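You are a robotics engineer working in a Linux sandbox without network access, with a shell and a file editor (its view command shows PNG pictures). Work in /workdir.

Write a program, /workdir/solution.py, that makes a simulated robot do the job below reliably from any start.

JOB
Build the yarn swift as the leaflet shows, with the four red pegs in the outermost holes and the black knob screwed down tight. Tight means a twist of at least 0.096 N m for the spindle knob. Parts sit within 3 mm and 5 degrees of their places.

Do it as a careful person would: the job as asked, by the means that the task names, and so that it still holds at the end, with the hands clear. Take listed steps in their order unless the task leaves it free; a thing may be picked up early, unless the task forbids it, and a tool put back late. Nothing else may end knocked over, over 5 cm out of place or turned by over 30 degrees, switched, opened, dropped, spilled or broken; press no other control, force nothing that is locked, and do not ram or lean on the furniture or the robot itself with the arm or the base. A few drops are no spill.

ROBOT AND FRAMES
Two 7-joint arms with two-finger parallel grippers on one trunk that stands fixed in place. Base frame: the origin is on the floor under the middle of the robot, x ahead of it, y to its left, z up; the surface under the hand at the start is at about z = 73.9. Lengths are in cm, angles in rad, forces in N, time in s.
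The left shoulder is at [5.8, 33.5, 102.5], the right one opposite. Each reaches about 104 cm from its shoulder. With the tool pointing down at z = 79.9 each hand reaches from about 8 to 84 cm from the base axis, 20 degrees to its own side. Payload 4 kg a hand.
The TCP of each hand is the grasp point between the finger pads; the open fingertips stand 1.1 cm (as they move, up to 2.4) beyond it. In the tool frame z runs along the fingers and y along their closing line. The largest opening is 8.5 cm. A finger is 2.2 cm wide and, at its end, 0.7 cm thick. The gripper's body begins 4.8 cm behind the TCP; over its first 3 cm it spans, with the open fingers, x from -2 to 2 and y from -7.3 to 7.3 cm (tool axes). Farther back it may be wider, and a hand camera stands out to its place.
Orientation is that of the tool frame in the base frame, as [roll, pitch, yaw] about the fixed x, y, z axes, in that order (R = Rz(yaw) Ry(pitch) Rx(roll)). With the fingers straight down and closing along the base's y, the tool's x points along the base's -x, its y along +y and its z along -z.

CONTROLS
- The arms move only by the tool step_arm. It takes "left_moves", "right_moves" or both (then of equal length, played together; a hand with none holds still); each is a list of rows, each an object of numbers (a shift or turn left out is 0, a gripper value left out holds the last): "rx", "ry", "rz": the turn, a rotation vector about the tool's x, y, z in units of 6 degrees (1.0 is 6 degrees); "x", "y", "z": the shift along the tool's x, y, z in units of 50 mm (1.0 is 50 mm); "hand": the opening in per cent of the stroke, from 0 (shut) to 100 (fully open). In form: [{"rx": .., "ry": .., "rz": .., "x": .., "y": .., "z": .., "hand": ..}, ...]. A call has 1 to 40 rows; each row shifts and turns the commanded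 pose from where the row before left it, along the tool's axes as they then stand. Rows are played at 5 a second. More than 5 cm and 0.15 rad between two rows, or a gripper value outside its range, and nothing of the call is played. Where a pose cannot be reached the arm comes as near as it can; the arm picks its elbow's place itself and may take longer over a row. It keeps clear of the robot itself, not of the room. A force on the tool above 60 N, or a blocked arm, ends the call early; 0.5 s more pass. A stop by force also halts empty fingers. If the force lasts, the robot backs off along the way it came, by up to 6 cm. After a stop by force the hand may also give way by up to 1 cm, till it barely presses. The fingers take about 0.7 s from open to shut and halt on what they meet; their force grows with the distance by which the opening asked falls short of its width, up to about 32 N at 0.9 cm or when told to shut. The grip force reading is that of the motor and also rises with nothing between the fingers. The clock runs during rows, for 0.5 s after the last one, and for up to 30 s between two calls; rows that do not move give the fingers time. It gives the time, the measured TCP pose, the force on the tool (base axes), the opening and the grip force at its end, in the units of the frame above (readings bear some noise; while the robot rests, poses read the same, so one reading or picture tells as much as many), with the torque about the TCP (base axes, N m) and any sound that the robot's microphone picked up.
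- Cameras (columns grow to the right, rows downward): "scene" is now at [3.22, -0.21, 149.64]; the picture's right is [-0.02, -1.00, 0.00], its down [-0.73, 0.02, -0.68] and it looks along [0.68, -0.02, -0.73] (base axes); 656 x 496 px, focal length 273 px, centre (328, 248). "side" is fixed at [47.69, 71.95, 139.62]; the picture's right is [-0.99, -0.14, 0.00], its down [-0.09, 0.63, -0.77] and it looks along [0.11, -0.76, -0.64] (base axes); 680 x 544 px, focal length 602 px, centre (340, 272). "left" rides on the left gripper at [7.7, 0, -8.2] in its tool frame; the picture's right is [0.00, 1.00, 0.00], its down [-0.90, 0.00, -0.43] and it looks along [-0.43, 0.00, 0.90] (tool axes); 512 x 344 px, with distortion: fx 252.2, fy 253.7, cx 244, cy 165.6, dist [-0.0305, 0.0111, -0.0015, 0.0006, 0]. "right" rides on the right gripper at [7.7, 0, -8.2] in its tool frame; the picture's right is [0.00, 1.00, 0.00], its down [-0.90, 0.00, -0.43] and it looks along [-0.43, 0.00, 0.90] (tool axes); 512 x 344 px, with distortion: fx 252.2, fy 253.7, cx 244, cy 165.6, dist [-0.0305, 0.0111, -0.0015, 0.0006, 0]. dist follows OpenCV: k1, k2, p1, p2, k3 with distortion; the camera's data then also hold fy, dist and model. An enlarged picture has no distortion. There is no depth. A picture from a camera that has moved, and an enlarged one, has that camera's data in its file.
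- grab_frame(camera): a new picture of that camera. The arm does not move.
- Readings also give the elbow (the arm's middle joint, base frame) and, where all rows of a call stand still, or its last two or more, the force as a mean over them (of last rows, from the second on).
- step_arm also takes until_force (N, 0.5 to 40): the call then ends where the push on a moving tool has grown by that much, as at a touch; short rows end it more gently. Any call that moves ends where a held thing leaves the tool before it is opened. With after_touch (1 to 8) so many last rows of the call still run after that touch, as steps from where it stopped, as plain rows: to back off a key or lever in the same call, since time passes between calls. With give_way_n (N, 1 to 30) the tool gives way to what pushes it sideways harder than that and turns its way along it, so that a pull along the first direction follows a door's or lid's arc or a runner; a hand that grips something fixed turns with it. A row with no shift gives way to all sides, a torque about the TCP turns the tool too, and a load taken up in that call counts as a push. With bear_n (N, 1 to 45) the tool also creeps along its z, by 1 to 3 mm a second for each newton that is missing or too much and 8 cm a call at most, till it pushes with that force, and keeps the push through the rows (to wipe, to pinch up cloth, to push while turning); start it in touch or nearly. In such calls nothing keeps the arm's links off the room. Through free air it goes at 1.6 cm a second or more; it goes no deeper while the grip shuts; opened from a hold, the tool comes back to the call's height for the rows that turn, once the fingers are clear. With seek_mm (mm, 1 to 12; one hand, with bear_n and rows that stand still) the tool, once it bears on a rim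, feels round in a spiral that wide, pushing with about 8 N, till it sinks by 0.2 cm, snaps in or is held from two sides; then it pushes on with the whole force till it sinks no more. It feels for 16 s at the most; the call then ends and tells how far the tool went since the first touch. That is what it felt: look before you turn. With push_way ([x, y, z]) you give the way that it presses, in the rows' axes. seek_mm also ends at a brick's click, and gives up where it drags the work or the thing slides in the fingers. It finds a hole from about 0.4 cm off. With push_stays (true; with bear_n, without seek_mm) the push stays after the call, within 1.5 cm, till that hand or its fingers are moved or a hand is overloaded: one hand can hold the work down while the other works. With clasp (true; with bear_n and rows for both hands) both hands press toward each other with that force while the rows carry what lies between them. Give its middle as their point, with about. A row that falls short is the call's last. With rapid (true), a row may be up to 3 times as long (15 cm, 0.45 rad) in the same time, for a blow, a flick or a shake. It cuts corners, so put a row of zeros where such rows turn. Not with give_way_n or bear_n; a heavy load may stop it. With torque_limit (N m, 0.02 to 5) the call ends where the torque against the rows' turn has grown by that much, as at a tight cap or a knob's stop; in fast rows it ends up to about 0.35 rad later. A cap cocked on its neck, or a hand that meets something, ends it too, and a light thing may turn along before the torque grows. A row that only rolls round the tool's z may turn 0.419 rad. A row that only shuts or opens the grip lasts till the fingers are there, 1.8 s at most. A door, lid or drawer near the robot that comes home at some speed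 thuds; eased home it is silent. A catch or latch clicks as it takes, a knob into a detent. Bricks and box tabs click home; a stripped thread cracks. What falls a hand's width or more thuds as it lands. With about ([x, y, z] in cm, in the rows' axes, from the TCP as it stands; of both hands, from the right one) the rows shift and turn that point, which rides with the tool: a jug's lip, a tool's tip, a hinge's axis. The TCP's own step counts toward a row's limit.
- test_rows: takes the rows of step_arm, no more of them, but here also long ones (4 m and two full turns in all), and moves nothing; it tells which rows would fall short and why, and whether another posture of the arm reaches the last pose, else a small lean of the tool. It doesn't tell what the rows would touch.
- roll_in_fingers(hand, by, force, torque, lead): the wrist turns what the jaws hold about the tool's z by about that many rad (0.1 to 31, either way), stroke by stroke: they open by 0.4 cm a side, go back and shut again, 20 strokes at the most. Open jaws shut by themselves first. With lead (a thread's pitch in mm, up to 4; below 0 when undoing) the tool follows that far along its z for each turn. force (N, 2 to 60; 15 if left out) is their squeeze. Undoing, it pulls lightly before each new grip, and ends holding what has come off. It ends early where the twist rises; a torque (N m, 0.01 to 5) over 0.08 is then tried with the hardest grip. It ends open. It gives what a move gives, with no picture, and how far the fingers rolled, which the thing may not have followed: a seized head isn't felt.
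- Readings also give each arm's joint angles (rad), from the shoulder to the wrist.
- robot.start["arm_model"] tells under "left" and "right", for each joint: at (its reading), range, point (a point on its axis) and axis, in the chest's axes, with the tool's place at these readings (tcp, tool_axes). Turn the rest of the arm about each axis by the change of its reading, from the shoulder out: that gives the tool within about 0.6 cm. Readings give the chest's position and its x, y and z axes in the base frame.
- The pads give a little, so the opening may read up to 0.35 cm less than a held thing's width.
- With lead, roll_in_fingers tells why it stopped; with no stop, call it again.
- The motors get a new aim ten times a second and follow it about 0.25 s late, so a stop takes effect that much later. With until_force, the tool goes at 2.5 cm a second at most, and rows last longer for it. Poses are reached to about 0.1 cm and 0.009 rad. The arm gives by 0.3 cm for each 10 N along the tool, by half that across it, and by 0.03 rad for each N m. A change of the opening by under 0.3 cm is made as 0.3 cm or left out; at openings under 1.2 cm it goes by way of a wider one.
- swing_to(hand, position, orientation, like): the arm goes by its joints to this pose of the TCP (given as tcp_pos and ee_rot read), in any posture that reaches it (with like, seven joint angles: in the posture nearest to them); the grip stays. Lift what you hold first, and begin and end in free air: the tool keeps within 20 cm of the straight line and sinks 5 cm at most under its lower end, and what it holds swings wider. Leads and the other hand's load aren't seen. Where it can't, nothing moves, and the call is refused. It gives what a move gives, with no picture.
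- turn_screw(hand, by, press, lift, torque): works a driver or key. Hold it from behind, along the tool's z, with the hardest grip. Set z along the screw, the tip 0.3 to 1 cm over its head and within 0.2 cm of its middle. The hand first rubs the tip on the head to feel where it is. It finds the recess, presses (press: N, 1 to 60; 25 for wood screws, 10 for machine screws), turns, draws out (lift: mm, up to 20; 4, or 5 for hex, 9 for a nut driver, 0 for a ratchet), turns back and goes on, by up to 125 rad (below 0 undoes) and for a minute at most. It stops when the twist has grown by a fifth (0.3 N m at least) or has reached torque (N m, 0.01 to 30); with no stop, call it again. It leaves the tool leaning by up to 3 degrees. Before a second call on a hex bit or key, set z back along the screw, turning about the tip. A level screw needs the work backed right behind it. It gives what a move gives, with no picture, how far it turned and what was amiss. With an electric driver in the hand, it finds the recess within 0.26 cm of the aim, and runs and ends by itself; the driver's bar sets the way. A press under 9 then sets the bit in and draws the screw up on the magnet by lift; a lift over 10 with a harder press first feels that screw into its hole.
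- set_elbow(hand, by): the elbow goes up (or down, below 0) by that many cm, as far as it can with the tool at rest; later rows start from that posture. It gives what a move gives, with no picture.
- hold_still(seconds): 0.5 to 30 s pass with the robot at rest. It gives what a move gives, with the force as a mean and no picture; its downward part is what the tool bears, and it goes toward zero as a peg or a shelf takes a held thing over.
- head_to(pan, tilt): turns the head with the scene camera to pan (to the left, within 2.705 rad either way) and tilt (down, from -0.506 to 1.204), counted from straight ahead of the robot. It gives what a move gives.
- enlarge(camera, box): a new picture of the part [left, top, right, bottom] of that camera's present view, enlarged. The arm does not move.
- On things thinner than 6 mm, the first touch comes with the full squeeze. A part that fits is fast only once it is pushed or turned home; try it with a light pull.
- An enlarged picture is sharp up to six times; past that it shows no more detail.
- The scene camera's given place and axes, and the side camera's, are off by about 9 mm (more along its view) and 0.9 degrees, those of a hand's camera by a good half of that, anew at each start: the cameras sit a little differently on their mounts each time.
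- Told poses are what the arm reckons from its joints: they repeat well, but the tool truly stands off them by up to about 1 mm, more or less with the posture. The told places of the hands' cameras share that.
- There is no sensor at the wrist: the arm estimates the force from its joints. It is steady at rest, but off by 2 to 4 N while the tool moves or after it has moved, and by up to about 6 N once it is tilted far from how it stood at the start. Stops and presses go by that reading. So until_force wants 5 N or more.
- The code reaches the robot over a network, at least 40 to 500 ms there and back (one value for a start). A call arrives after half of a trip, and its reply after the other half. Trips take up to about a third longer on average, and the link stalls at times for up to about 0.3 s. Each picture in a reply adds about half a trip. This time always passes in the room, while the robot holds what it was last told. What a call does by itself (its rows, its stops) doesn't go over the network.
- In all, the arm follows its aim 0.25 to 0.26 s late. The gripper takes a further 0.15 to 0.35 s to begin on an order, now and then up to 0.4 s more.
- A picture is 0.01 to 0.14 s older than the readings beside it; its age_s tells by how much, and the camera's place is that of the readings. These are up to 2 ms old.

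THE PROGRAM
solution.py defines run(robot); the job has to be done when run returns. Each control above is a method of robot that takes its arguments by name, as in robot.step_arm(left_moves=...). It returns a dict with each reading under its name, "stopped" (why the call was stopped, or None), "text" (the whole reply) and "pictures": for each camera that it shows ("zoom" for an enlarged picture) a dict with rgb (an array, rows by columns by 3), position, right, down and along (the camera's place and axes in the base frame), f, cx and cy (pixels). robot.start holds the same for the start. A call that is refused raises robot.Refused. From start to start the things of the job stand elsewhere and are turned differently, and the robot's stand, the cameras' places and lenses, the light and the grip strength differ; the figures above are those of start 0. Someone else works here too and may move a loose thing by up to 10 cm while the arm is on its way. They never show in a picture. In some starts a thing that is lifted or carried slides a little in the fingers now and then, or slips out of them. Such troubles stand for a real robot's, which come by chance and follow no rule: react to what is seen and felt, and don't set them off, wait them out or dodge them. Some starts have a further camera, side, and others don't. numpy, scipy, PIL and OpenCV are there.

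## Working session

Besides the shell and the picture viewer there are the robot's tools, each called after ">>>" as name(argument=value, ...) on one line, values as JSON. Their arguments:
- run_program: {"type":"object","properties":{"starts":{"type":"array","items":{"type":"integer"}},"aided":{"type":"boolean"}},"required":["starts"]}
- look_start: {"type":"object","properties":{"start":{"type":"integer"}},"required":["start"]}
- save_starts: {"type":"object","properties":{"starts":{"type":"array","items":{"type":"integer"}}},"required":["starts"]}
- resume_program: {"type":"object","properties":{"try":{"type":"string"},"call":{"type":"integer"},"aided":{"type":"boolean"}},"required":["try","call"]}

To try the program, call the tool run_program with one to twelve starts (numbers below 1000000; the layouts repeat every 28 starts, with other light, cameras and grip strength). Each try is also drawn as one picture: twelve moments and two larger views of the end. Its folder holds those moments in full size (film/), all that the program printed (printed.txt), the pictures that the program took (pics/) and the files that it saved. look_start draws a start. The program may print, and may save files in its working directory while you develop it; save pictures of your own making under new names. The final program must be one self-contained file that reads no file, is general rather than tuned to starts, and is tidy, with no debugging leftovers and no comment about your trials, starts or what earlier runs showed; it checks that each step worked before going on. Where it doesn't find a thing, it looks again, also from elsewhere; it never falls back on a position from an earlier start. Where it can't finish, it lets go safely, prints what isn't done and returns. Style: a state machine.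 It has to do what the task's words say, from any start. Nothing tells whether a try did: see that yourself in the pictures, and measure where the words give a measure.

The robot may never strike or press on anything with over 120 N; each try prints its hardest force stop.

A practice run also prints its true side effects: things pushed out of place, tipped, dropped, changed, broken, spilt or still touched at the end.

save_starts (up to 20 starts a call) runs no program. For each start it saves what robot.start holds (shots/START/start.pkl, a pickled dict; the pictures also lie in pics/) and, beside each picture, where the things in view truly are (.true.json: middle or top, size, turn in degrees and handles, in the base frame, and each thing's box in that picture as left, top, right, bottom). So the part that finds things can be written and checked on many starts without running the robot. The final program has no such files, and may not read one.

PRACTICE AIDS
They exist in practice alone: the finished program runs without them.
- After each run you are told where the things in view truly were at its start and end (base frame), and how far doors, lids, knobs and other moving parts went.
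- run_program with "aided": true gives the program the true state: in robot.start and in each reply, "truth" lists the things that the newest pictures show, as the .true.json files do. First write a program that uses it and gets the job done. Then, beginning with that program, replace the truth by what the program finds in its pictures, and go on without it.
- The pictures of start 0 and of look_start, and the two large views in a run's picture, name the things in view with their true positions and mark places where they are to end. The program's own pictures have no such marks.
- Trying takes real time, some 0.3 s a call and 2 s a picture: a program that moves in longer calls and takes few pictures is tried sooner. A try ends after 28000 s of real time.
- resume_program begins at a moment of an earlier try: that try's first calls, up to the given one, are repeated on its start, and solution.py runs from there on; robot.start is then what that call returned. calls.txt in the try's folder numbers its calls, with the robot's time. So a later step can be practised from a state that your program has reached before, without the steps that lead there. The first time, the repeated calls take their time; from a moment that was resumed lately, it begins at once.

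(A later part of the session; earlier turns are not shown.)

>>> run_program(starts=[0,3,9,14], aided=true)

```text
start 0: the program ran to its end; ended at 976 s after 409 calls; force stops 0; side effects: none; picture: runs/016_start0/film.png
truly, at the start (base frame, cm): swift foot middle [67.4, -1.4, 78.0], turned -96.0 degrees; bearing collar middle [60.8, -29.8, 75.3], turned -61.0 degrees; pale swift arm middle [50.0, 12.5, 75.4], turned 82.0 degrees; dark swift arm middle [53.6, -18.7, 75.4], turned -96.0 degrees; red swift peg middle [68.8, 33.0, 79.0], turned -96.0 degrees; red swift peg middle [74.5, 32.5, 79.0], turned -96.0 degrees; red swift peg middle [68.2, 27.3, 79.0], turned -96.0 degrees; red swift peg middle [73.9, 26.8, 79.0], turned -96.0 degrees; spindle knob middle [58.3, -34.7, 75.9], turned -104.0 degrees; green project tray middle [61.4, -0.8, 74.9], turned -96.0 degrees
truly, at the end (base frame, cm): swift foot middle [61.5, 11.6, 78.0], turned -105.0 degrees; bearing collar middle [61.5, 11.6, 77.6], turned -67.0 degrees; pale swift arm middle [61.5, 11.5, 79.2], turned -74.0 degrees; dark swift arm middle [61.5, 11.5, 79.2], turned 16.0 degrees; red swift peg middle [92.1, -6.2, 74.8], turned -162.0 degrees; red swift peg middle [106.1, 91.2, 46.8], turned 12.0 degrees; red swift peg middle [66.7, -7.0, 83.1], turned -101.0 degrees; red swift peg middle [62.3, 37.7, 75.4], turned 111.0 degrees; spindle knob middle [61.5, 11.6, 81.6], turned -178.0 degrees
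verify: the peg 1 is not seated
verify: the peg 1 is not seated
verify: the peg 1 is not seated
choose: there is no way to bring the peg 4 to its seat
choose: there is no way to bring the peg 4 to its seat
choose: there is no way to bring the peg 4 to its seat
choose: there is no way to bring the peg 4 to its seat
choose: there is no way to bring the peg 4 to its seat
choose: there is no way to bring the peg 4 to its seat
choose: there is no way to bring the peg 4 to its seat
choose: there is no way to bring the peg 4 to its seat
choose: there is no way to bring the peg 4 to its seat
choose: there is no way to bring the peg 4 to its seat
Not done: seating the peg 4

start 3: the program ran to its end; ended at 173 s after 132 calls; force stops 0; side effects: none; picture: runs/016_start3/film.png
truly, at the start (base frame, cm): swift foot middle [62.7, -1.1, 78.6], turned -101.0 degrees; bearing collar middle [52.6, -25.6, 75.8], turned 77.0 degrees; pale swift arm middle [48.5, 20.9, 75.9], turned -101.0 degrees; dark swift arm middle [47.4, -17.5, 75.9], turned -101.0 degrees; red swift peg middle [67.2, 33.6, 79.6], turned -101.0 degrees; red swift peg middle [72.9, 32.5, 79.6], turned -101.0 degrees; red swift peg middle [66.1, 27.9, 79.6], turned -101.0 degrees; red swift peg middle [71.8, 26.8, 79.6], turned -101.0 degrees; spindle knob middle [61.8, -27.4, 76.5], turned 126.0 degrees; green project tray middle [56.8, 0.0, 75.5], turned -101.0 degrees
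truly, at the end (base frame, cm): swift foot middle [62.7, -1.1, 78.6], turned -101.0 degrees; bearing collar middle [62.8, -1.1, 78.1], turned 77.0 degrees; pale swift arm middle [62.8, -1.1, 79.8], turned -60.0 degrees; dark swift arm middle [56.6, -1.6, 80.6], turned -143.0 degrees; red swift peg middle [67.2, 33.6, 79.6], turned -101.0 degrees; red swift peg middle [72.9, 32.5, 79.6], turned -101.0 degrees; red swift peg middle [66.1, 27.9, 79.6], turned -101.0 degrees; red swift peg middle [71.8, 26.8, 79.6], turned -101.0 degrees; spindle knob middle [61.8, -27.4, 76.5], turned 126.0 degrees
place: the dark is not seen in the hand
Not done: seating the dark, seating the knob, seating the peg 1, seating the peg 2, seating the peg 3, seating the peg 4, tightening the knob

start 9: the program ran to its end; ended at 643 s after 259 calls; force stops 0; side effects: none; picture: runs/016_start9/film.png
truly, at the start (base frame, cm): swift foot middle [74.4, 14.7, 77.2], turned -86.0 degrees; bearing collar middle [73.7, -16.5, 74.4], turned 155.0 degrees; pale swift arm middle [55.2, 32.4, 74.5], turned -86.0 degrees; dark swift arm middle [63.6, -4.7, 74.5], turned -86.0 degrees; red swift peg middle [70.1, 49.2, 78.2], turned -86.0 degrees; red swift peg middle [75.9, 49.5, 78.2], turned -86.0 degrees; red swift peg middle [70.5, 43.4, 78.2], turned -86.0 degrees; red swift peg middle [76.2, 43.8, 78.2], turned -86.0 degrees; spindle knob middle [71.8, -10.6, 75.1], turned 107.0 degrees
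truly, at the end (base frame, cm): swift foot middle [67.9, 25.0, 77.2], turned -86.0 degrees; bearing collar middle [67.8, 25.0, 76.7], turned -145.0 degrees; pale swift arm middle [67.9, 25.1, 78.4], turned -50.0 degrees; dark swift arm middle [67.9, 25.1, 78.3], turned 40.0 degrees; red swift peg middle [70.1, 49.2, 78.2], turned -86.0 degrees; red swift peg middle [75.9, 49.5, 78.2], turned -86.0 degrees; red swift peg middle [70.5, 43.4, 78.2], turned -86.0 degrees; red swift peg middle [76.2, 43.8, 78.2], turned -86.0 degrees; spindle knob middle [70.8, 27.0, 80.6], turned 151.0 degrees
verify: the knob is not seated
choose: there is no way to bring the knob to its seat
choose: there is no way to bring the knob to its seat
choose: there is no way to bring the knob to its seat
choose: there is no way to bring the knob to its seat
choose: there is no way to bring the knob to its seat
choose: there is no way to bring the knob to its seat
choose: there is no way to bring the knob to its seat
choose: there is no way to bring the knob to its seat
choose: there is no way to bring the knob to its seat
choose: there is no way to bring the knob to its seat
choose: there is no way to bring the knob to its seat
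choose: there is no way to bring the knob to its seat
Not done: seating the knob, seating the peg 1, seating the peg 2, seating the peg 3, seating the peg 4, tightening the knob

start 14: the program ran to its end; ended at 821 s after 558 calls; force stops 0; side effects: none; picture: runs/016_start14/film.png
truly, at the start (base frame, cm): swift foot middle [64.4, 6.3, 78.4], turned -87.0 degrees; bearing collar middle [65.2, -16.9, 75.7], turned 122.0 degrees; pale swift arm middle [45.4, 24.0, 75.8], turned -87.0 degrees; dark swift arm middle [53.5, -13.1, 75.8], turned -87.0 degrees; red swift peg middle [60.3, 40.7, 79.4], turned -87.0 degrees; red swift peg middle [66.1, 41.1, 79.4], turned -87.0 degrees; red swift peg middle [60.6, 35.0, 79.4], turned -87.0 degrees; red swift peg middle [66.4, 35.3, 79.4], turned -87.0 degrees; spindle knob middle [68.9, -27.8, 76.3], turned 14.0 degrees; green project tray middle [58.4, 6.0, 75.3], turned -87.0 degrees
truly, at the end (base frame, cm): swift foot middle [64.4, 6.3, 78.4], turned -95.0 degrees; bearing collar middle [64.4, 6.3, 78.0], turned 126.0 degrees; pale swift arm middle [64.4, 6.4, 79.6], turned -56.0 degrees; dark swift arm middle [64.4, 6.4, 79.6], turned -146.0 degrees; red swift peg middle [79.3, -14.1, 75.5], turned -87.0 degrees; red swift peg middle [66.1, 41.1, 79.4], turned -87.0 degrees; red swift peg middle [60.6, 35.0, 79.4], turned -87.0 degrees; red swift peg middle [66.4, 35.3, 79.4], turned -87.0 degrees; spindle knob middle [64.4, 6.3, 82.1], turned 4.0 degrees
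place: the pale is not seen clearly
place: the dark is not seen clearly
place: the pale is not seen clearly
place: the dark is not seen clearly
place: the pale is not seen clearly
place: the dark is not seen clearly
place: the pale is not seen clearly
place: the dark is not seen clearly
place: the pale is not seen clearly
place: the dark is not seen clearly
place: the pale is not seen clearly
place: the dark is not seen clearly
place: the pale is not seen clearly
Not done: seating the peg 1, seating the peg 2, seating the peg 3, seating the peg 4
```

```bash
cd /workdir && ls && wc -l src/*.py && ls runs | tail -20
```

```text
__pycache__
dev
pics
runs
shots
solution.py
src
start0
  114 src/a_geom.py
  214 src/b_parts.py
  187 src/c_fit.py
   44 src/d_calib.py
  208 src/e_find.py
  110 src/f_arm.py
  119 src/g_plan.py
  501 src/h_job.py
 1497 total
012_start15
012_start16
012_start17
012_start19
012_start3
012_start4
012_start5
012_start6
012_start8
012_start9
013_start0
013_start14
013_start3
013_start8
015_start0
015_start3
016_start0
016_start14
016_start3
016_start9
```

```bash
cd /workdir && cat src/a_geom.py src/b_parts.py src/c_fit.py
```

```text
"""Builds the yarn swift: collar, pale arm, dark arm, knob, then the four pegs.

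The head camera finds the parts; the hand cameras, calibrated on the arms of
the kit, measure them closely by fitting their outlines to the pictures.  Each
pick and each placement is planned for reach and clearance and then checked.
Lengths are in cm and angles in rad; a pose is a 4 x 4 matrix in the base frame.
"""
import copy
import enum
import itertools
from typing import NamedTuple

import cv2
import numpy as np
from scipy.spatial import ConvexHull
from scipy.spatial.transform import Rotation

DEG = np.pi / 180
UP = np.array([0.0, 0.0, 1.0])


class Setback(Exception):
    """A step did not work; the robot looks round anew and takes it up again."""


# ---------------------------------------------------------------- geometry

def turn(vector):
    return Rotation.from_rotvec(vector).as_matrix()


def turn_vector(axes):
    return Rotation.from_matrix(axes).as_rotvec()


def pose(place=(0, 0, 0), axes=np.eye(3)):
    matrix = np.eye(4)
    matrix[:3, :3], matrix[:3, 3] = axes, place
    return matrix


def carried(matrix, points):
    return np.asarray(points) @ matrix[:3, :3].T + matrix[:3, 3]


def seen_from(frame, placed):
    return np.linalg.inv(frame) @ placed


def level(angle):
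    return np.array([np.cos(angle), np.sin(angle), 0.0])


def bearing(vector):
    return np.arctan2(vector[1], vector[0])


def nearest(angle, to, period=2 * np.pi):
    return to + (angle - to + period / 2) % period - period / 2


def length(vectors):
    return np.linalg.norm(vectors, axis=-1)


def line(start, end, spacing):
    return np.linspace(start, end, int(length(np.subtract(end, start)) / spacing) + 2)


def around(point, reach):
    return point + reach * np.vstack([np.eye(3), -np.eye(3)])


def ring(radius, height, count=48):
    angles = np.arange(count) * 2 * np.pi / count
    return np.c_[radius * np.cos(angles), radius * np.sin(angles), np.full(count, height)]


def tool_axes(heading, lean):
    """Fingers down, the camera looking toward `heading`; `lean` swings the fingertips that way."""
    return turn(UP * heading) @ turn([0, np.pi - lean, 0])


class Solid:
    """A convex body, given by its corners."""

    def __init__(self, corners):
        self.corners = np.asarray(corners, float)
        self.planes = np.unique(ConvexHull(self.corners).equations.round(6), axis=0)

    def blocks(self, eye, points, margin=0.0, beyond=1.0):
        """Which lines of sight from the eye to the points pass through the body."""
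        outside = self.planes[:, :3] @ eye + self.planes[:, 3] - margin
        rate = (points - eye) @ self.planes[:, :3].T
        crossing = -outside / np.where(abs(rate) < 1e-9, 1e-9, rate)
        enters = np.where(rate < -1e-9, crossing, 0).max(1)
        leaves = np.where(rate < -1e-9, beyond, crossing).min(1)
        return enters < leaves


def solve(errors, spread, start=None, rounds=3):
    """Robust least squares: `errors` come in units of their noise, `spread` is each unknown's prior."""
    spread = np.asarray(spread, float)
    unknowns = np.zeros(len(spread)) if start is None else np.array(start, float)
    free = np.flatnonzero(spread)
    for _ in range(rounds):
        error, weight = errors(unknowns)
        steps = np.eye(len(spread))[free] * 1e-4
        slopes = np.array([errors(unknowns + step)[0] - error for step in steps]) / 1e-4
        weighted = slopes * weight / (1 + error ** 2)
        prior = spread[free] ** -2
        unknowns[free] -= np.linalg.solve(weighted @ slopes.T + np.diag(prior),
                                          weighted @ error + prior * unknowns[free])
    return unknowns


# ---------------------------------------------------------------- the kit, at its nominal size

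BAR_LENGTH, BAR_WIDTH, BAR_HEIGHT = 42.0, 3.05, 1.72
HOLE_PLACES, HOLE_RADIUS, NOTCH = (11.46, 15.28, 19.1), 0.508, 1.6
FOOT_RADIUS, FOOT_HEIGHT, SPINDLE_TOP = 7.17, 2.26, 6.98
COLLAR_HEIGHT, KNOB_HEIGHT, PEG_HEIGHT, TENON = 1.52, 2.89, 8.56, 1.23

# Turned parts: convex pieces, each a list of (radius, height) from the bottom up.
PROFILES = {
    "foot": [[(FOOT_RADIUS, 0.58), (FOOT_RADIUS, 1.86), (6.8, FOOT_HEIGHT)],
             [(0.38, FOOT_HEIGHT), (0.38, SPINDLE_TOP)]],
    "collar": [[(1.585, 0), (1.63, 0.05), (1.63, 1.47), (1.585, COLLAR_HEIGHT)]],
    "knob": [[(1.04, 0), (1.04, 1.53)], [(1.58, 1.53), (1.58, 2.6), (1.31, KNOB_HEIGHT)]],
    "peg": [[(0.35, 0), (0.48, 0.15), (0.48, TENON)], [(0.868, TENON), (0.727, 7.2)],
            [(0.727, 7.2), (0.895, 7.62), (0.858, 8.16), (0.49, PEG_HEIGHT)]],
    "stand": [[(3.1, -0.2), (3.1, TENON)]],  # a peg's share of the block that it comes in
}


class Part:
    """One thing of the kit; its origin is the middle of its underside."""

    def __init__(self, kind, placed, scale):
        self.kind, self.pose, self.scale = kind, placed, scale
        self.quality = 0.0

    @property
    def place(self):
        return self.pose[:3, 3]

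    @property
    def axis(self):
        return self.pose[:3, 2]

    @property
    def middle(self):
        return self.world(UP * self.height / 2)

    @property
    def upright(self):
        return self.axis[2] > 0.99

    @property
    def shape(self):
        """Points all over its outside."""
        return self.world(self.skin)

    def at(self, placed):
        twin = copy.copy(self)
        twin.pose = placed
        return twin

    def world(self, points):
        return carried(self.pose, np.asarray(points) * self.scale)

    def local(self, points):
        return carried(np.linalg.inv(self.pose), points) / self.scale

    def moved(self, shift=(0, 0, 0), spin=np.eye(3), about=np.zeros(3)):
        return self.at(pose(about + shift - spin @ about, spin) @ self.pose)

    def hides(self, eye, points):
        eye, points = self.local(eye), self.local(points)
        return np.any([solid.blocks(eye, points, 0.15) for solid in self.solids], axis=0)


class Turned(Part):
    """The foot, the collar, the knob or a peg."""
    SOLIDS = {kind: [Solid(np.vstack([ring(*point) for point in piece])) for piece in pieces]
              for kind, pieces in PROFILES.items()}

    def __init__(self, kind, placed, scale):
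        super().__init__(kind, placed, scale)
        self.solids, self.height = self.SOLIDS[kind], PROFILES[kind][-1][-1][1]
        rings = [ring(radius, height, 8 + int(5 * radius)) for piece in PROFILES[kind]
                 for lower, upper in zip(piece, piece[1:]) for radius, height in line(lower, upper, 1.5)]
        self.skin = self.focus = np.vstack([np.zeros(3), *rings])

    def columns(self):
        """What it takes up, seen from above: rows of two end points, a radius and the height of the top."""
        return [[*self.world(UP * piece[0][1])[:2], *self.world(UP * piece[-1][1])[:2],
                 max(piece)[0] * self.scale, self.world(solid.corners)[:, 2].max()]
                for piece, solid in zip(PROFILES[self.kind], self.solids)]

    def headings(self):
        """The headings with which a hand can hold it, its axis lying flat between the pads."""
        if abs(self.axis[2]) > 0.99:
            return np.arange(36) * 10 * DEG
        return bearing(self.axis) + np.array([0, np.pi])

    def outline(self, view):
        """Points on the edges that the view should show, and the edges' directions."""
        eye = self.local(view.eye)
        points, tangents = [], []
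        for solid in self.solids:
            pixels = view.project(self.world(solid.corners)).astype(np.float32)
            order = cv2.convexHull(pixels, returnPoints=False).ravel()
            order = np.r_[order, order[0]]
            run = np.r_[0, np.cumsum(length(np.diff(pixels[order], axis=0)))]
            marks = np.linspace(0, run[-1], int(np.clip(run[-1] / 4, 24, 140)), endpoint=False)
            side = np.searchsorted(run, marks, "right") - 1
            first, step = solid.corners[order[side]], np.diff(solid.corners[order], axis=0)[side]
            rim = first + step * ((marks - run[side]) / np.diff(run)[side])[:, None]
            free = np.ones(len(rim), bool)
            for other in self.solids:
                if other is not solid:
                    free &= ~other.blocks(eye, rim, 0.02, beyond=9.0)
            points.append(rim[free])
            tangents.append(step[free])
        if self.kind == "collar" and not 0 < eye[2] < COLLAR_HEIGHT:
            bore = ring(0.47, COLLAR_HEIGHT - 0.05 if eye[2] > 0 else 0.05, 36)
            points.append(bore)
            tangents.append(np.cross(UP, bore))
        if self.kind == "peg" and eye[2] - PEG_HEIGHT > 0.4 * length(eye[:2]):
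            crown = ring(0.49, PEG_HEIGHT, 30)
            points.append(crown)
            tangents.append(np.cross(UP, crown))
        return np.vstack(points), np.vstack(tangents)


class Bar(Part):
    """One of the two arms, along its x axis: "pale" is notched above, "dark" below."""
    height = BAR_HEIGHT
    solids = [Solid(list(itertools.product((-BAR_LENGTH / 2, BAR_LENGTH / 2),
                                           (-BAR_WIDTH / 2, BAR_WIDTH / 2), (0, BAR_HEIGHT))))]
    holes = np.array([(side * x, 0, BAR_HEIGHT) for side in (-1, 1) for x in HOLE_PLACES])
    skin = np.vstack([line(corner, corner * (-1, 1, 1), 1.0) for corner in solids[0].corners[:4]])
    focus = solids[0].corners * (0.15, 1, 1)

    @property
    def heading(self):
        return bearing(self.pose[:3, 0])

    def columns(self):
        stops = self.world(line((0.5 - BAR_LENGTH / 2, 0, BAR_HEIGHT), (BAR_LENGTH / 2 - 0.5, 0, BAR_HEIGHT), 15))
        return [[*start[:2], *end[:2], BAR_WIDTH / 2 * self.scale, max(start[2], end[2])]
                for start, end in zip(stops, stops[1:])]

    def headings(self):
        return self.heading + np.array([0, np.pi])

    def outline(self, view):
        eye = self.local(view.eye)
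        half_length, half_width = BAR_LENGTH / 2, BAR_WIDTH / 2
        edges = []
        for side in (-1, 1):
            edges.append(line((side * half_length, -half_width + 0.3, BAR_HEIGHT),
                              (side * half_length, half_width - 0.3, BAR_HEIGHT), 0.3))
            for end, z in itertools.product((-1, 1), (0, BAR_HEIGHT)):
                if z or side * eye[1] > half_width + 0.15 * eye[2]:
                    edges.append(line((end * (NOTCH + 0.4), side * half_width, z),
                                      (end * (half_length - 0.4), side * half_width, z), 0.7))
        middle = (0, 0, BAR_HEIGHT / 2 if self.kind == "pale" else BAR_HEIGHT)
        edges += [ring(HOLE_RADIUS, 0, 24) + hole for hole in (*self.holes, middle)]
        return np.vstack(edges), np.vstack([np.gradient(edge, axis=0) for edge in edges])


def new_part(kind, placed, scale):
    return (Turned if kind in PROFILES else Bar)(kind, placed, scale)


# ---------------------------------------------------------------- the gripper

PAD = 1.1  # half the width of a finger

# For each kind: the height at which it is held, its width there, and how far the fingertips go past that.
GRIPS = {"foot": (5.0, 0.76, 2.0), "collar": (0.76, 3.26, 0.5), "knob": (2.07, 3.16, 0.7), "peg": (4.4, 1.6, 2.0),
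         "pale": (0.86, BAR_WIDTH, 0.5), "dark": (0.86, BAR_WIDTH, 0.5)}
BAR_GRIP = 3.3  # an arm is held this far from its middle, so that the camera sees the spindle's hole


def fingertip(opening):
    """How far the fingertips stand beyond the TCP."""
    return np.sqrt(5.715 ** 2 - ((opening - 1.25) / 2) ** 2) - 3.315


def gripper_pieces(opening):
    """Half of the hand as prisms along the tool's x: (x from, x to, outline in y and z)."""
    pad, tip = opening / 2, fingertip(opening)
    return [
        (-PAD, PAD, [(pad, tip - 3.75), (pad, tip), (pad + 0.75, tip), (pad + 0.75, tip - 3.75)]),
        (-0.8, 0.8, [(pad + 0.7, tip - 4), (pad + 0.7, tip - 0.6), (pad + 1.4, tip - 0.6),
                     (pad + 1.7, tip - 4)]),
        (-1.5, 1.5, [(pad + 0.3, tip - 5.6), (pad + 0.3, tip - 3.6), (pad + 1.8, tip - 3.6),
                     (pad + 3.1, tip - 4.3), (7.0, -6.6), (7.0, -8)]),
        (-2.0, 2.0, [(0, -8), (0, -4.8), (3.8, -4.8), (3.8, -8)]),
        (-3.8, 3.8, [(0, -15), (0, -7.5), (3.8, -7.5), (3.8, -15)]),
        (-5.6, -3.0, [(0, -12.3), (0, -8.5), (1.5, -8.5), (1.5, -12.3)]),
        (6.5, 10.1, [(0, -11.7), (0, -8), (1.5, -8), (1.5, -11.7)]),
        (-4.6, 8.1, [(0, -24), (0, -13.8), (5, -13.8), (5, -24)]),
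    ]


def gripper_skin(opening):
    """Points all over the hand, in the tool's frame."""
    return np.array([(x, side * y, z) for back, front, outline in gripper_pieces(opening) for side in (-1, 1)
                     for start, end in zip(outline, outline[1:] + outline[:1])
                     for y, z in line(start, end, 1.6)[1:] if z > -18
                     for x in np.linspace(back, front, int((front - back) / 1.6) + 2)])


class Fingers:
    """The fingers of a hand, as something that stands in its camera's way."""

    def __init__(self, tool, opening):
        self.to_tool = np.linalg.inv(tool)
        self.solids = [Solid([(x, side * y, z) for x in (back, front) for y, z in outline])
                       for back, front, outline in gripper_pieces(opening)[:4] for side in (-1, 1)]

    def hides(self, eye, points):
        eye, points = carried(self.to_tool, eye), carried(self.to_tool, points)
        return np.any([solid.blocks(eye, points, 0.06) for solid in self.solids], axis=0)


# ---------------------------------------------------------------- pictures and outline fitting

class View:
    """A picture without distortion, with its camera and what stands in its way."""

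    def __init__(self, picture, camera):
        axes = np.c_[picture["right"], picture["down"], picture["along"]]
        self.told = pose(picture["position"], Rotation.from_matrix(axes).as_matrix())
        self.focal, self.centre = picture["f"], np.array([picture["cx"], picture["cy"]])
        self.rgb = cv2.GaussianBlur(picture["rgb"].astype(np.float32), (0, 0), 0.8)
        self.size = np.array(self.rgb.shape[1::-1])
        self.camera, self.hidden_by = camera, camera.hidden_by

    @property
    def frame(self):
        return self.told @ self.camera.error

    @property
    def eye(self):
        return self.frame[:3, 3]

    def depth(self, points):
        return (points - self.eye) @ self.frame[:3, 2]

    def project(self, points, frame=None):
        frame = self.frame if frame is None else frame
        seen = (points - frame[:3, 3]) @ frame[:3, :3]
        return seen[..., :2] / np.maximum(seen[..., 2:], 0.5) * self.focal + self.centre

    def on_plane(self, pixels, height):
        flat = (np.asarray(pixels, float) - self.centre) / self.focal
        rays = flat @ self.frame[:3, :2].T + self.frame[:3, 2]
        return self.eye + rays * (height - self.eye[2]) / np.minimum(rays[..., 2:], -1e-3)

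    def sample(self, pixels, image=None):
        return cv2.remap(self.rgb if image is None else image, pixels.astype(np.float32), None,
                         cv2.INTER_LINEAR, borderMode=cv2.BORDER_REPLICATE)

    def shows(self, points, hidden_by=()):
        pixels = self.project(points)
        shown = (self.depth(points) > 3) & np.all((pixels > 3) & (pixels < self.size - 4), axis=1)
        for thing in (*self.hidden_by, *hidden_by):
            if shown.any():
                shown[shown] = ~thing.hides(self.eye, points[shown])
        return shown


class Camera:
    """A camera of the robot; `error` is how it truly sits against its told pose."""

    def __init__(self, robot, name):
        self.robot, self.name = robot, name
        self.error, self.hidden_by = np.eye(4), []
        self.lens = View(robot.start["pictures"][name], self)
        self.told = self.lens.told

    def look(self, points=None):
        """A new view: the whole, or enlarged to show these points."""
        size = self.lens.size
        corner, span = np.zeros(2), size
        if points is not None:
            pixels = np.clip(self.lens.project(points, self.told @ self.error), 0, size)
            span = size * np.clip(1.25 * max(np.ptp(pixels, axis=0) / size) + 0.04, 1 / 6, 1)
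            corner = np.clip((pixels.min(0) + pixels.max(0) - span) / 2, 0, size - span)
        box = [int(edge) for edge in (*corner, *(corner + span))]
        view = View(self.robot.enlarge(camera=self.name, box=box)["pictures"]["zoom"], self)
        self.told = view.told
        return view


class Edges:
    """The visible outline of a part in one view, and where the picture has edges near it."""
    CONTRAST = 1.5  # grey levels a pixel

    def __init__(self, part, view, hidden_by):
        points, tangents = part.outline(view)
        shown = view.shows(part.world(points), hidden_by)
        self.view, self.points = view, points[shown]
        self.world = part.world(self.points)
        self.pixels = view.project(self.world)
        along = view.project(part.world(self.points + 0.01 * tangents[shown])) - self.pixels
        self.normals = along[:, ::-1] * (1, -1) / np.maximum(length(along), 1e-9)[:, None]
        self.grain = view.depth(self.world) / view.focal  # cm a pixel
        self.noise = np.maximum(0.5, (0.04 if part.kind == "knob" else 0.02) / self.grain)

    def support(self, motions, trials, coarseness):
        """How well each trial, a mix of the outline's motions, lays it on edges of the right direction."""
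        shrink = float(min(1, np.median(self.grain) / coarseness))
        image = cv2.resize(self.view.rgb, None, fx=shrink, fy=shrink, interpolation=cv2.INTER_AREA)
        du, dv = np.gradient(image, axis=1), np.gradient(image, axis=0)
        uu, uv, vv = (du * du).sum(2), (du * dv).sum(2), (dv * dv).sum(2)
        whole = uu + vv + 4 * self.CONTRAST ** 2
        shares = [(c * c * uu + 2 * c * s * uv + s * s * vv) / whole for c, s, _ in ring(1, 0, 24)[:12]]
        maps = np.array([cv2.GaussianBlur(np.pad(share ** 4, 1), (0, 0), 0.8) for share in shares])
        bins = np.rint(np.arctan2(*self.normals.T[::-1]) * 12 / np.pi).astype(int) % 12
        total, stride = np.zeros(len(trials)), len(bins) // 100 + 1
        for index in range(0, len(bins), stride):
            pixels = self.view.project(self.world[index] + trials @ motions[:, index])
            u, v = np.clip((pixels + 0.5) * shrink + 1, 0, np.array(image.shape[1::-1]) + 1).astype(int).T
            total += maps[bins[index], v, u]
        return total * stride

    def match(self, reach):
        """Finds, across the outline, the likeliest edge within `reach` cm."""
        width = np.maximum(reach / self.grain, 3 * self.noise + 0.5)
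        steps = np.arange(-int(width.max()) - 2, int(width.max()) + 3)
        spots = self.pixels[:, None] + steps[:, None] * self.normals[:, None]
        sideways = self.normals[:, None, ::-1] * (1.5, -1.5)
        left, right = self.view.sample(spots + sideways), self.view.sample(spots - sideways)
        across = length(np.gradient(left + right + self.view.sample(spots), axis=1)) / 3
        peak = (across[:, 1:-1] > across[:, :-2]) & (across[:, 1:-1] >= across[:, 2:])
        peak &= (across > np.maximum(self.CONTRAST, length(left - right) / 2))[:, 1:-1]
        merit = peak * np.sqrt(across[:, 1:-1]) * np.maximum(0, 1.2 - (steps[1:-1] / width[:, None]) ** 2)
        rows, best = np.arange(len(merit)), merit.argmax(1) + 1
        before, top, after = (across[rows, best + k] for k in (-1, 0, 1))
        offset = steps[best] + 0.5 * (after - before) / np.maximum(2 * top - before - after, 1e-6)
        self.found = merit.max(1) > 0
        self.targets = self.pixels + np.where(self.found, offset, 0)[:, None] * self.normals
        return self

    def errors(self, part):
        miss = self.view.project(part.world(self.points)) - self.targets
        return (miss * self.normals).sum(1) / self.noise


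def likely_changes(outlines, moved, spread, count):
    """Searches a grid over all that `spread` allows for the few best changes of pose."""
    motions = [np.array([moved(step).world(edges.points) - edges.world for step in np.diag(spread) * 1e-3]) * 1e3
               for edges in outlines]
    across = np.hstack([((edges.view.project(edges.world + motion * 1e-3) - edges.pixels) * edges.normals).sum(2)
                        * edges.grain * 1e3 for edges, motion in zip(outlines, motions)])
    sizes, ways = np.linalg.eigh(across @ across.T / across.shape[1])
    sizes = np.sqrt(np.maximum(sizes, 1e-12))
    coarseness = max(0.04, 0.7 * np.median(outlines[0].grain))
    while np.prod(2 * (2.5 * sizes // coarseness) + 1) > 30000:
        coarseness *= 1.15
    grid = np.stack(np.meshgrid(*[np.arange(-n, n + 1) for n in 2.5 * sizes // coarseness]), -1).reshape(-1, 6)
    grid = grid[length(grid * coarseness / sizes) < 2.7]
    trials = (grid * coarseness / sizes) @ ways.T
    score = sum(edges.support(motion, trials, coarseness * 1.2) for edges, motion in zip(outlines, motions))
    best = []
    while len(best) < count and score.max() > 0:
        best.append(trials[score.argmax()] * spread)
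        score[length(grid - grid[score.argmax()]) < 2.5] = 0
    return best


def fit(part, views, shift, tilt=(0, 0, 0), axes=np.eye(3), about=None, hidden_by=(), tries=3):
    """The part, moved so that its outline lies on the views' edges; the share that does is its quality.

    `shift` and `tilt` tell how far it may be off along and about `axes`, which stand at `about`.
    """
    about = part.middle if about is None else about
    spread = np.r_[shift, tilt]

    def moved(change):
        return part.moved(axes @ change[:3], turn(axes @ change[3:]), about)

    def outlines(change):
        every = [Edges(moved(change), view, hidden_by) for view in views]
        return [edges for edges in every if len(edges.points) >= 12]

    def refined(change):
        for width in (0.2, 0.14, 0.1, 0.06, 0.06):
            matches = [edges.match(width) for edges in outlines(change)]
            if not matches:
                return 0.0, change
            found, ease = np.concatenate([edges.found for edges in matches]), width / 0.06

            def errors(trial):
                there = moved(trial)
                return np.concatenate([edges.errors(there) for edges in matches]) / ease, found * 0.2 * ease ** 2

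            change = solve(errors, spread, change, rounds=2)
        return np.mean(found / (1 + (errors(change)[0] / 2) ** 4)), change

    def merit(outcome):
        return outcome[0] - 0.01 * np.sum((outcome[1] / np.maximum(spread, 1e-9)) ** 2)

    first = outlines(np.zeros(6))
    starts = [np.zeros(6)] + (likely_changes(first, moved, spread, tries) if first and tries else [])
    quality, change = max(map(refined, starts), key=merit)
    result = moved(change)
    result.quality = float(quality)
    return result
```

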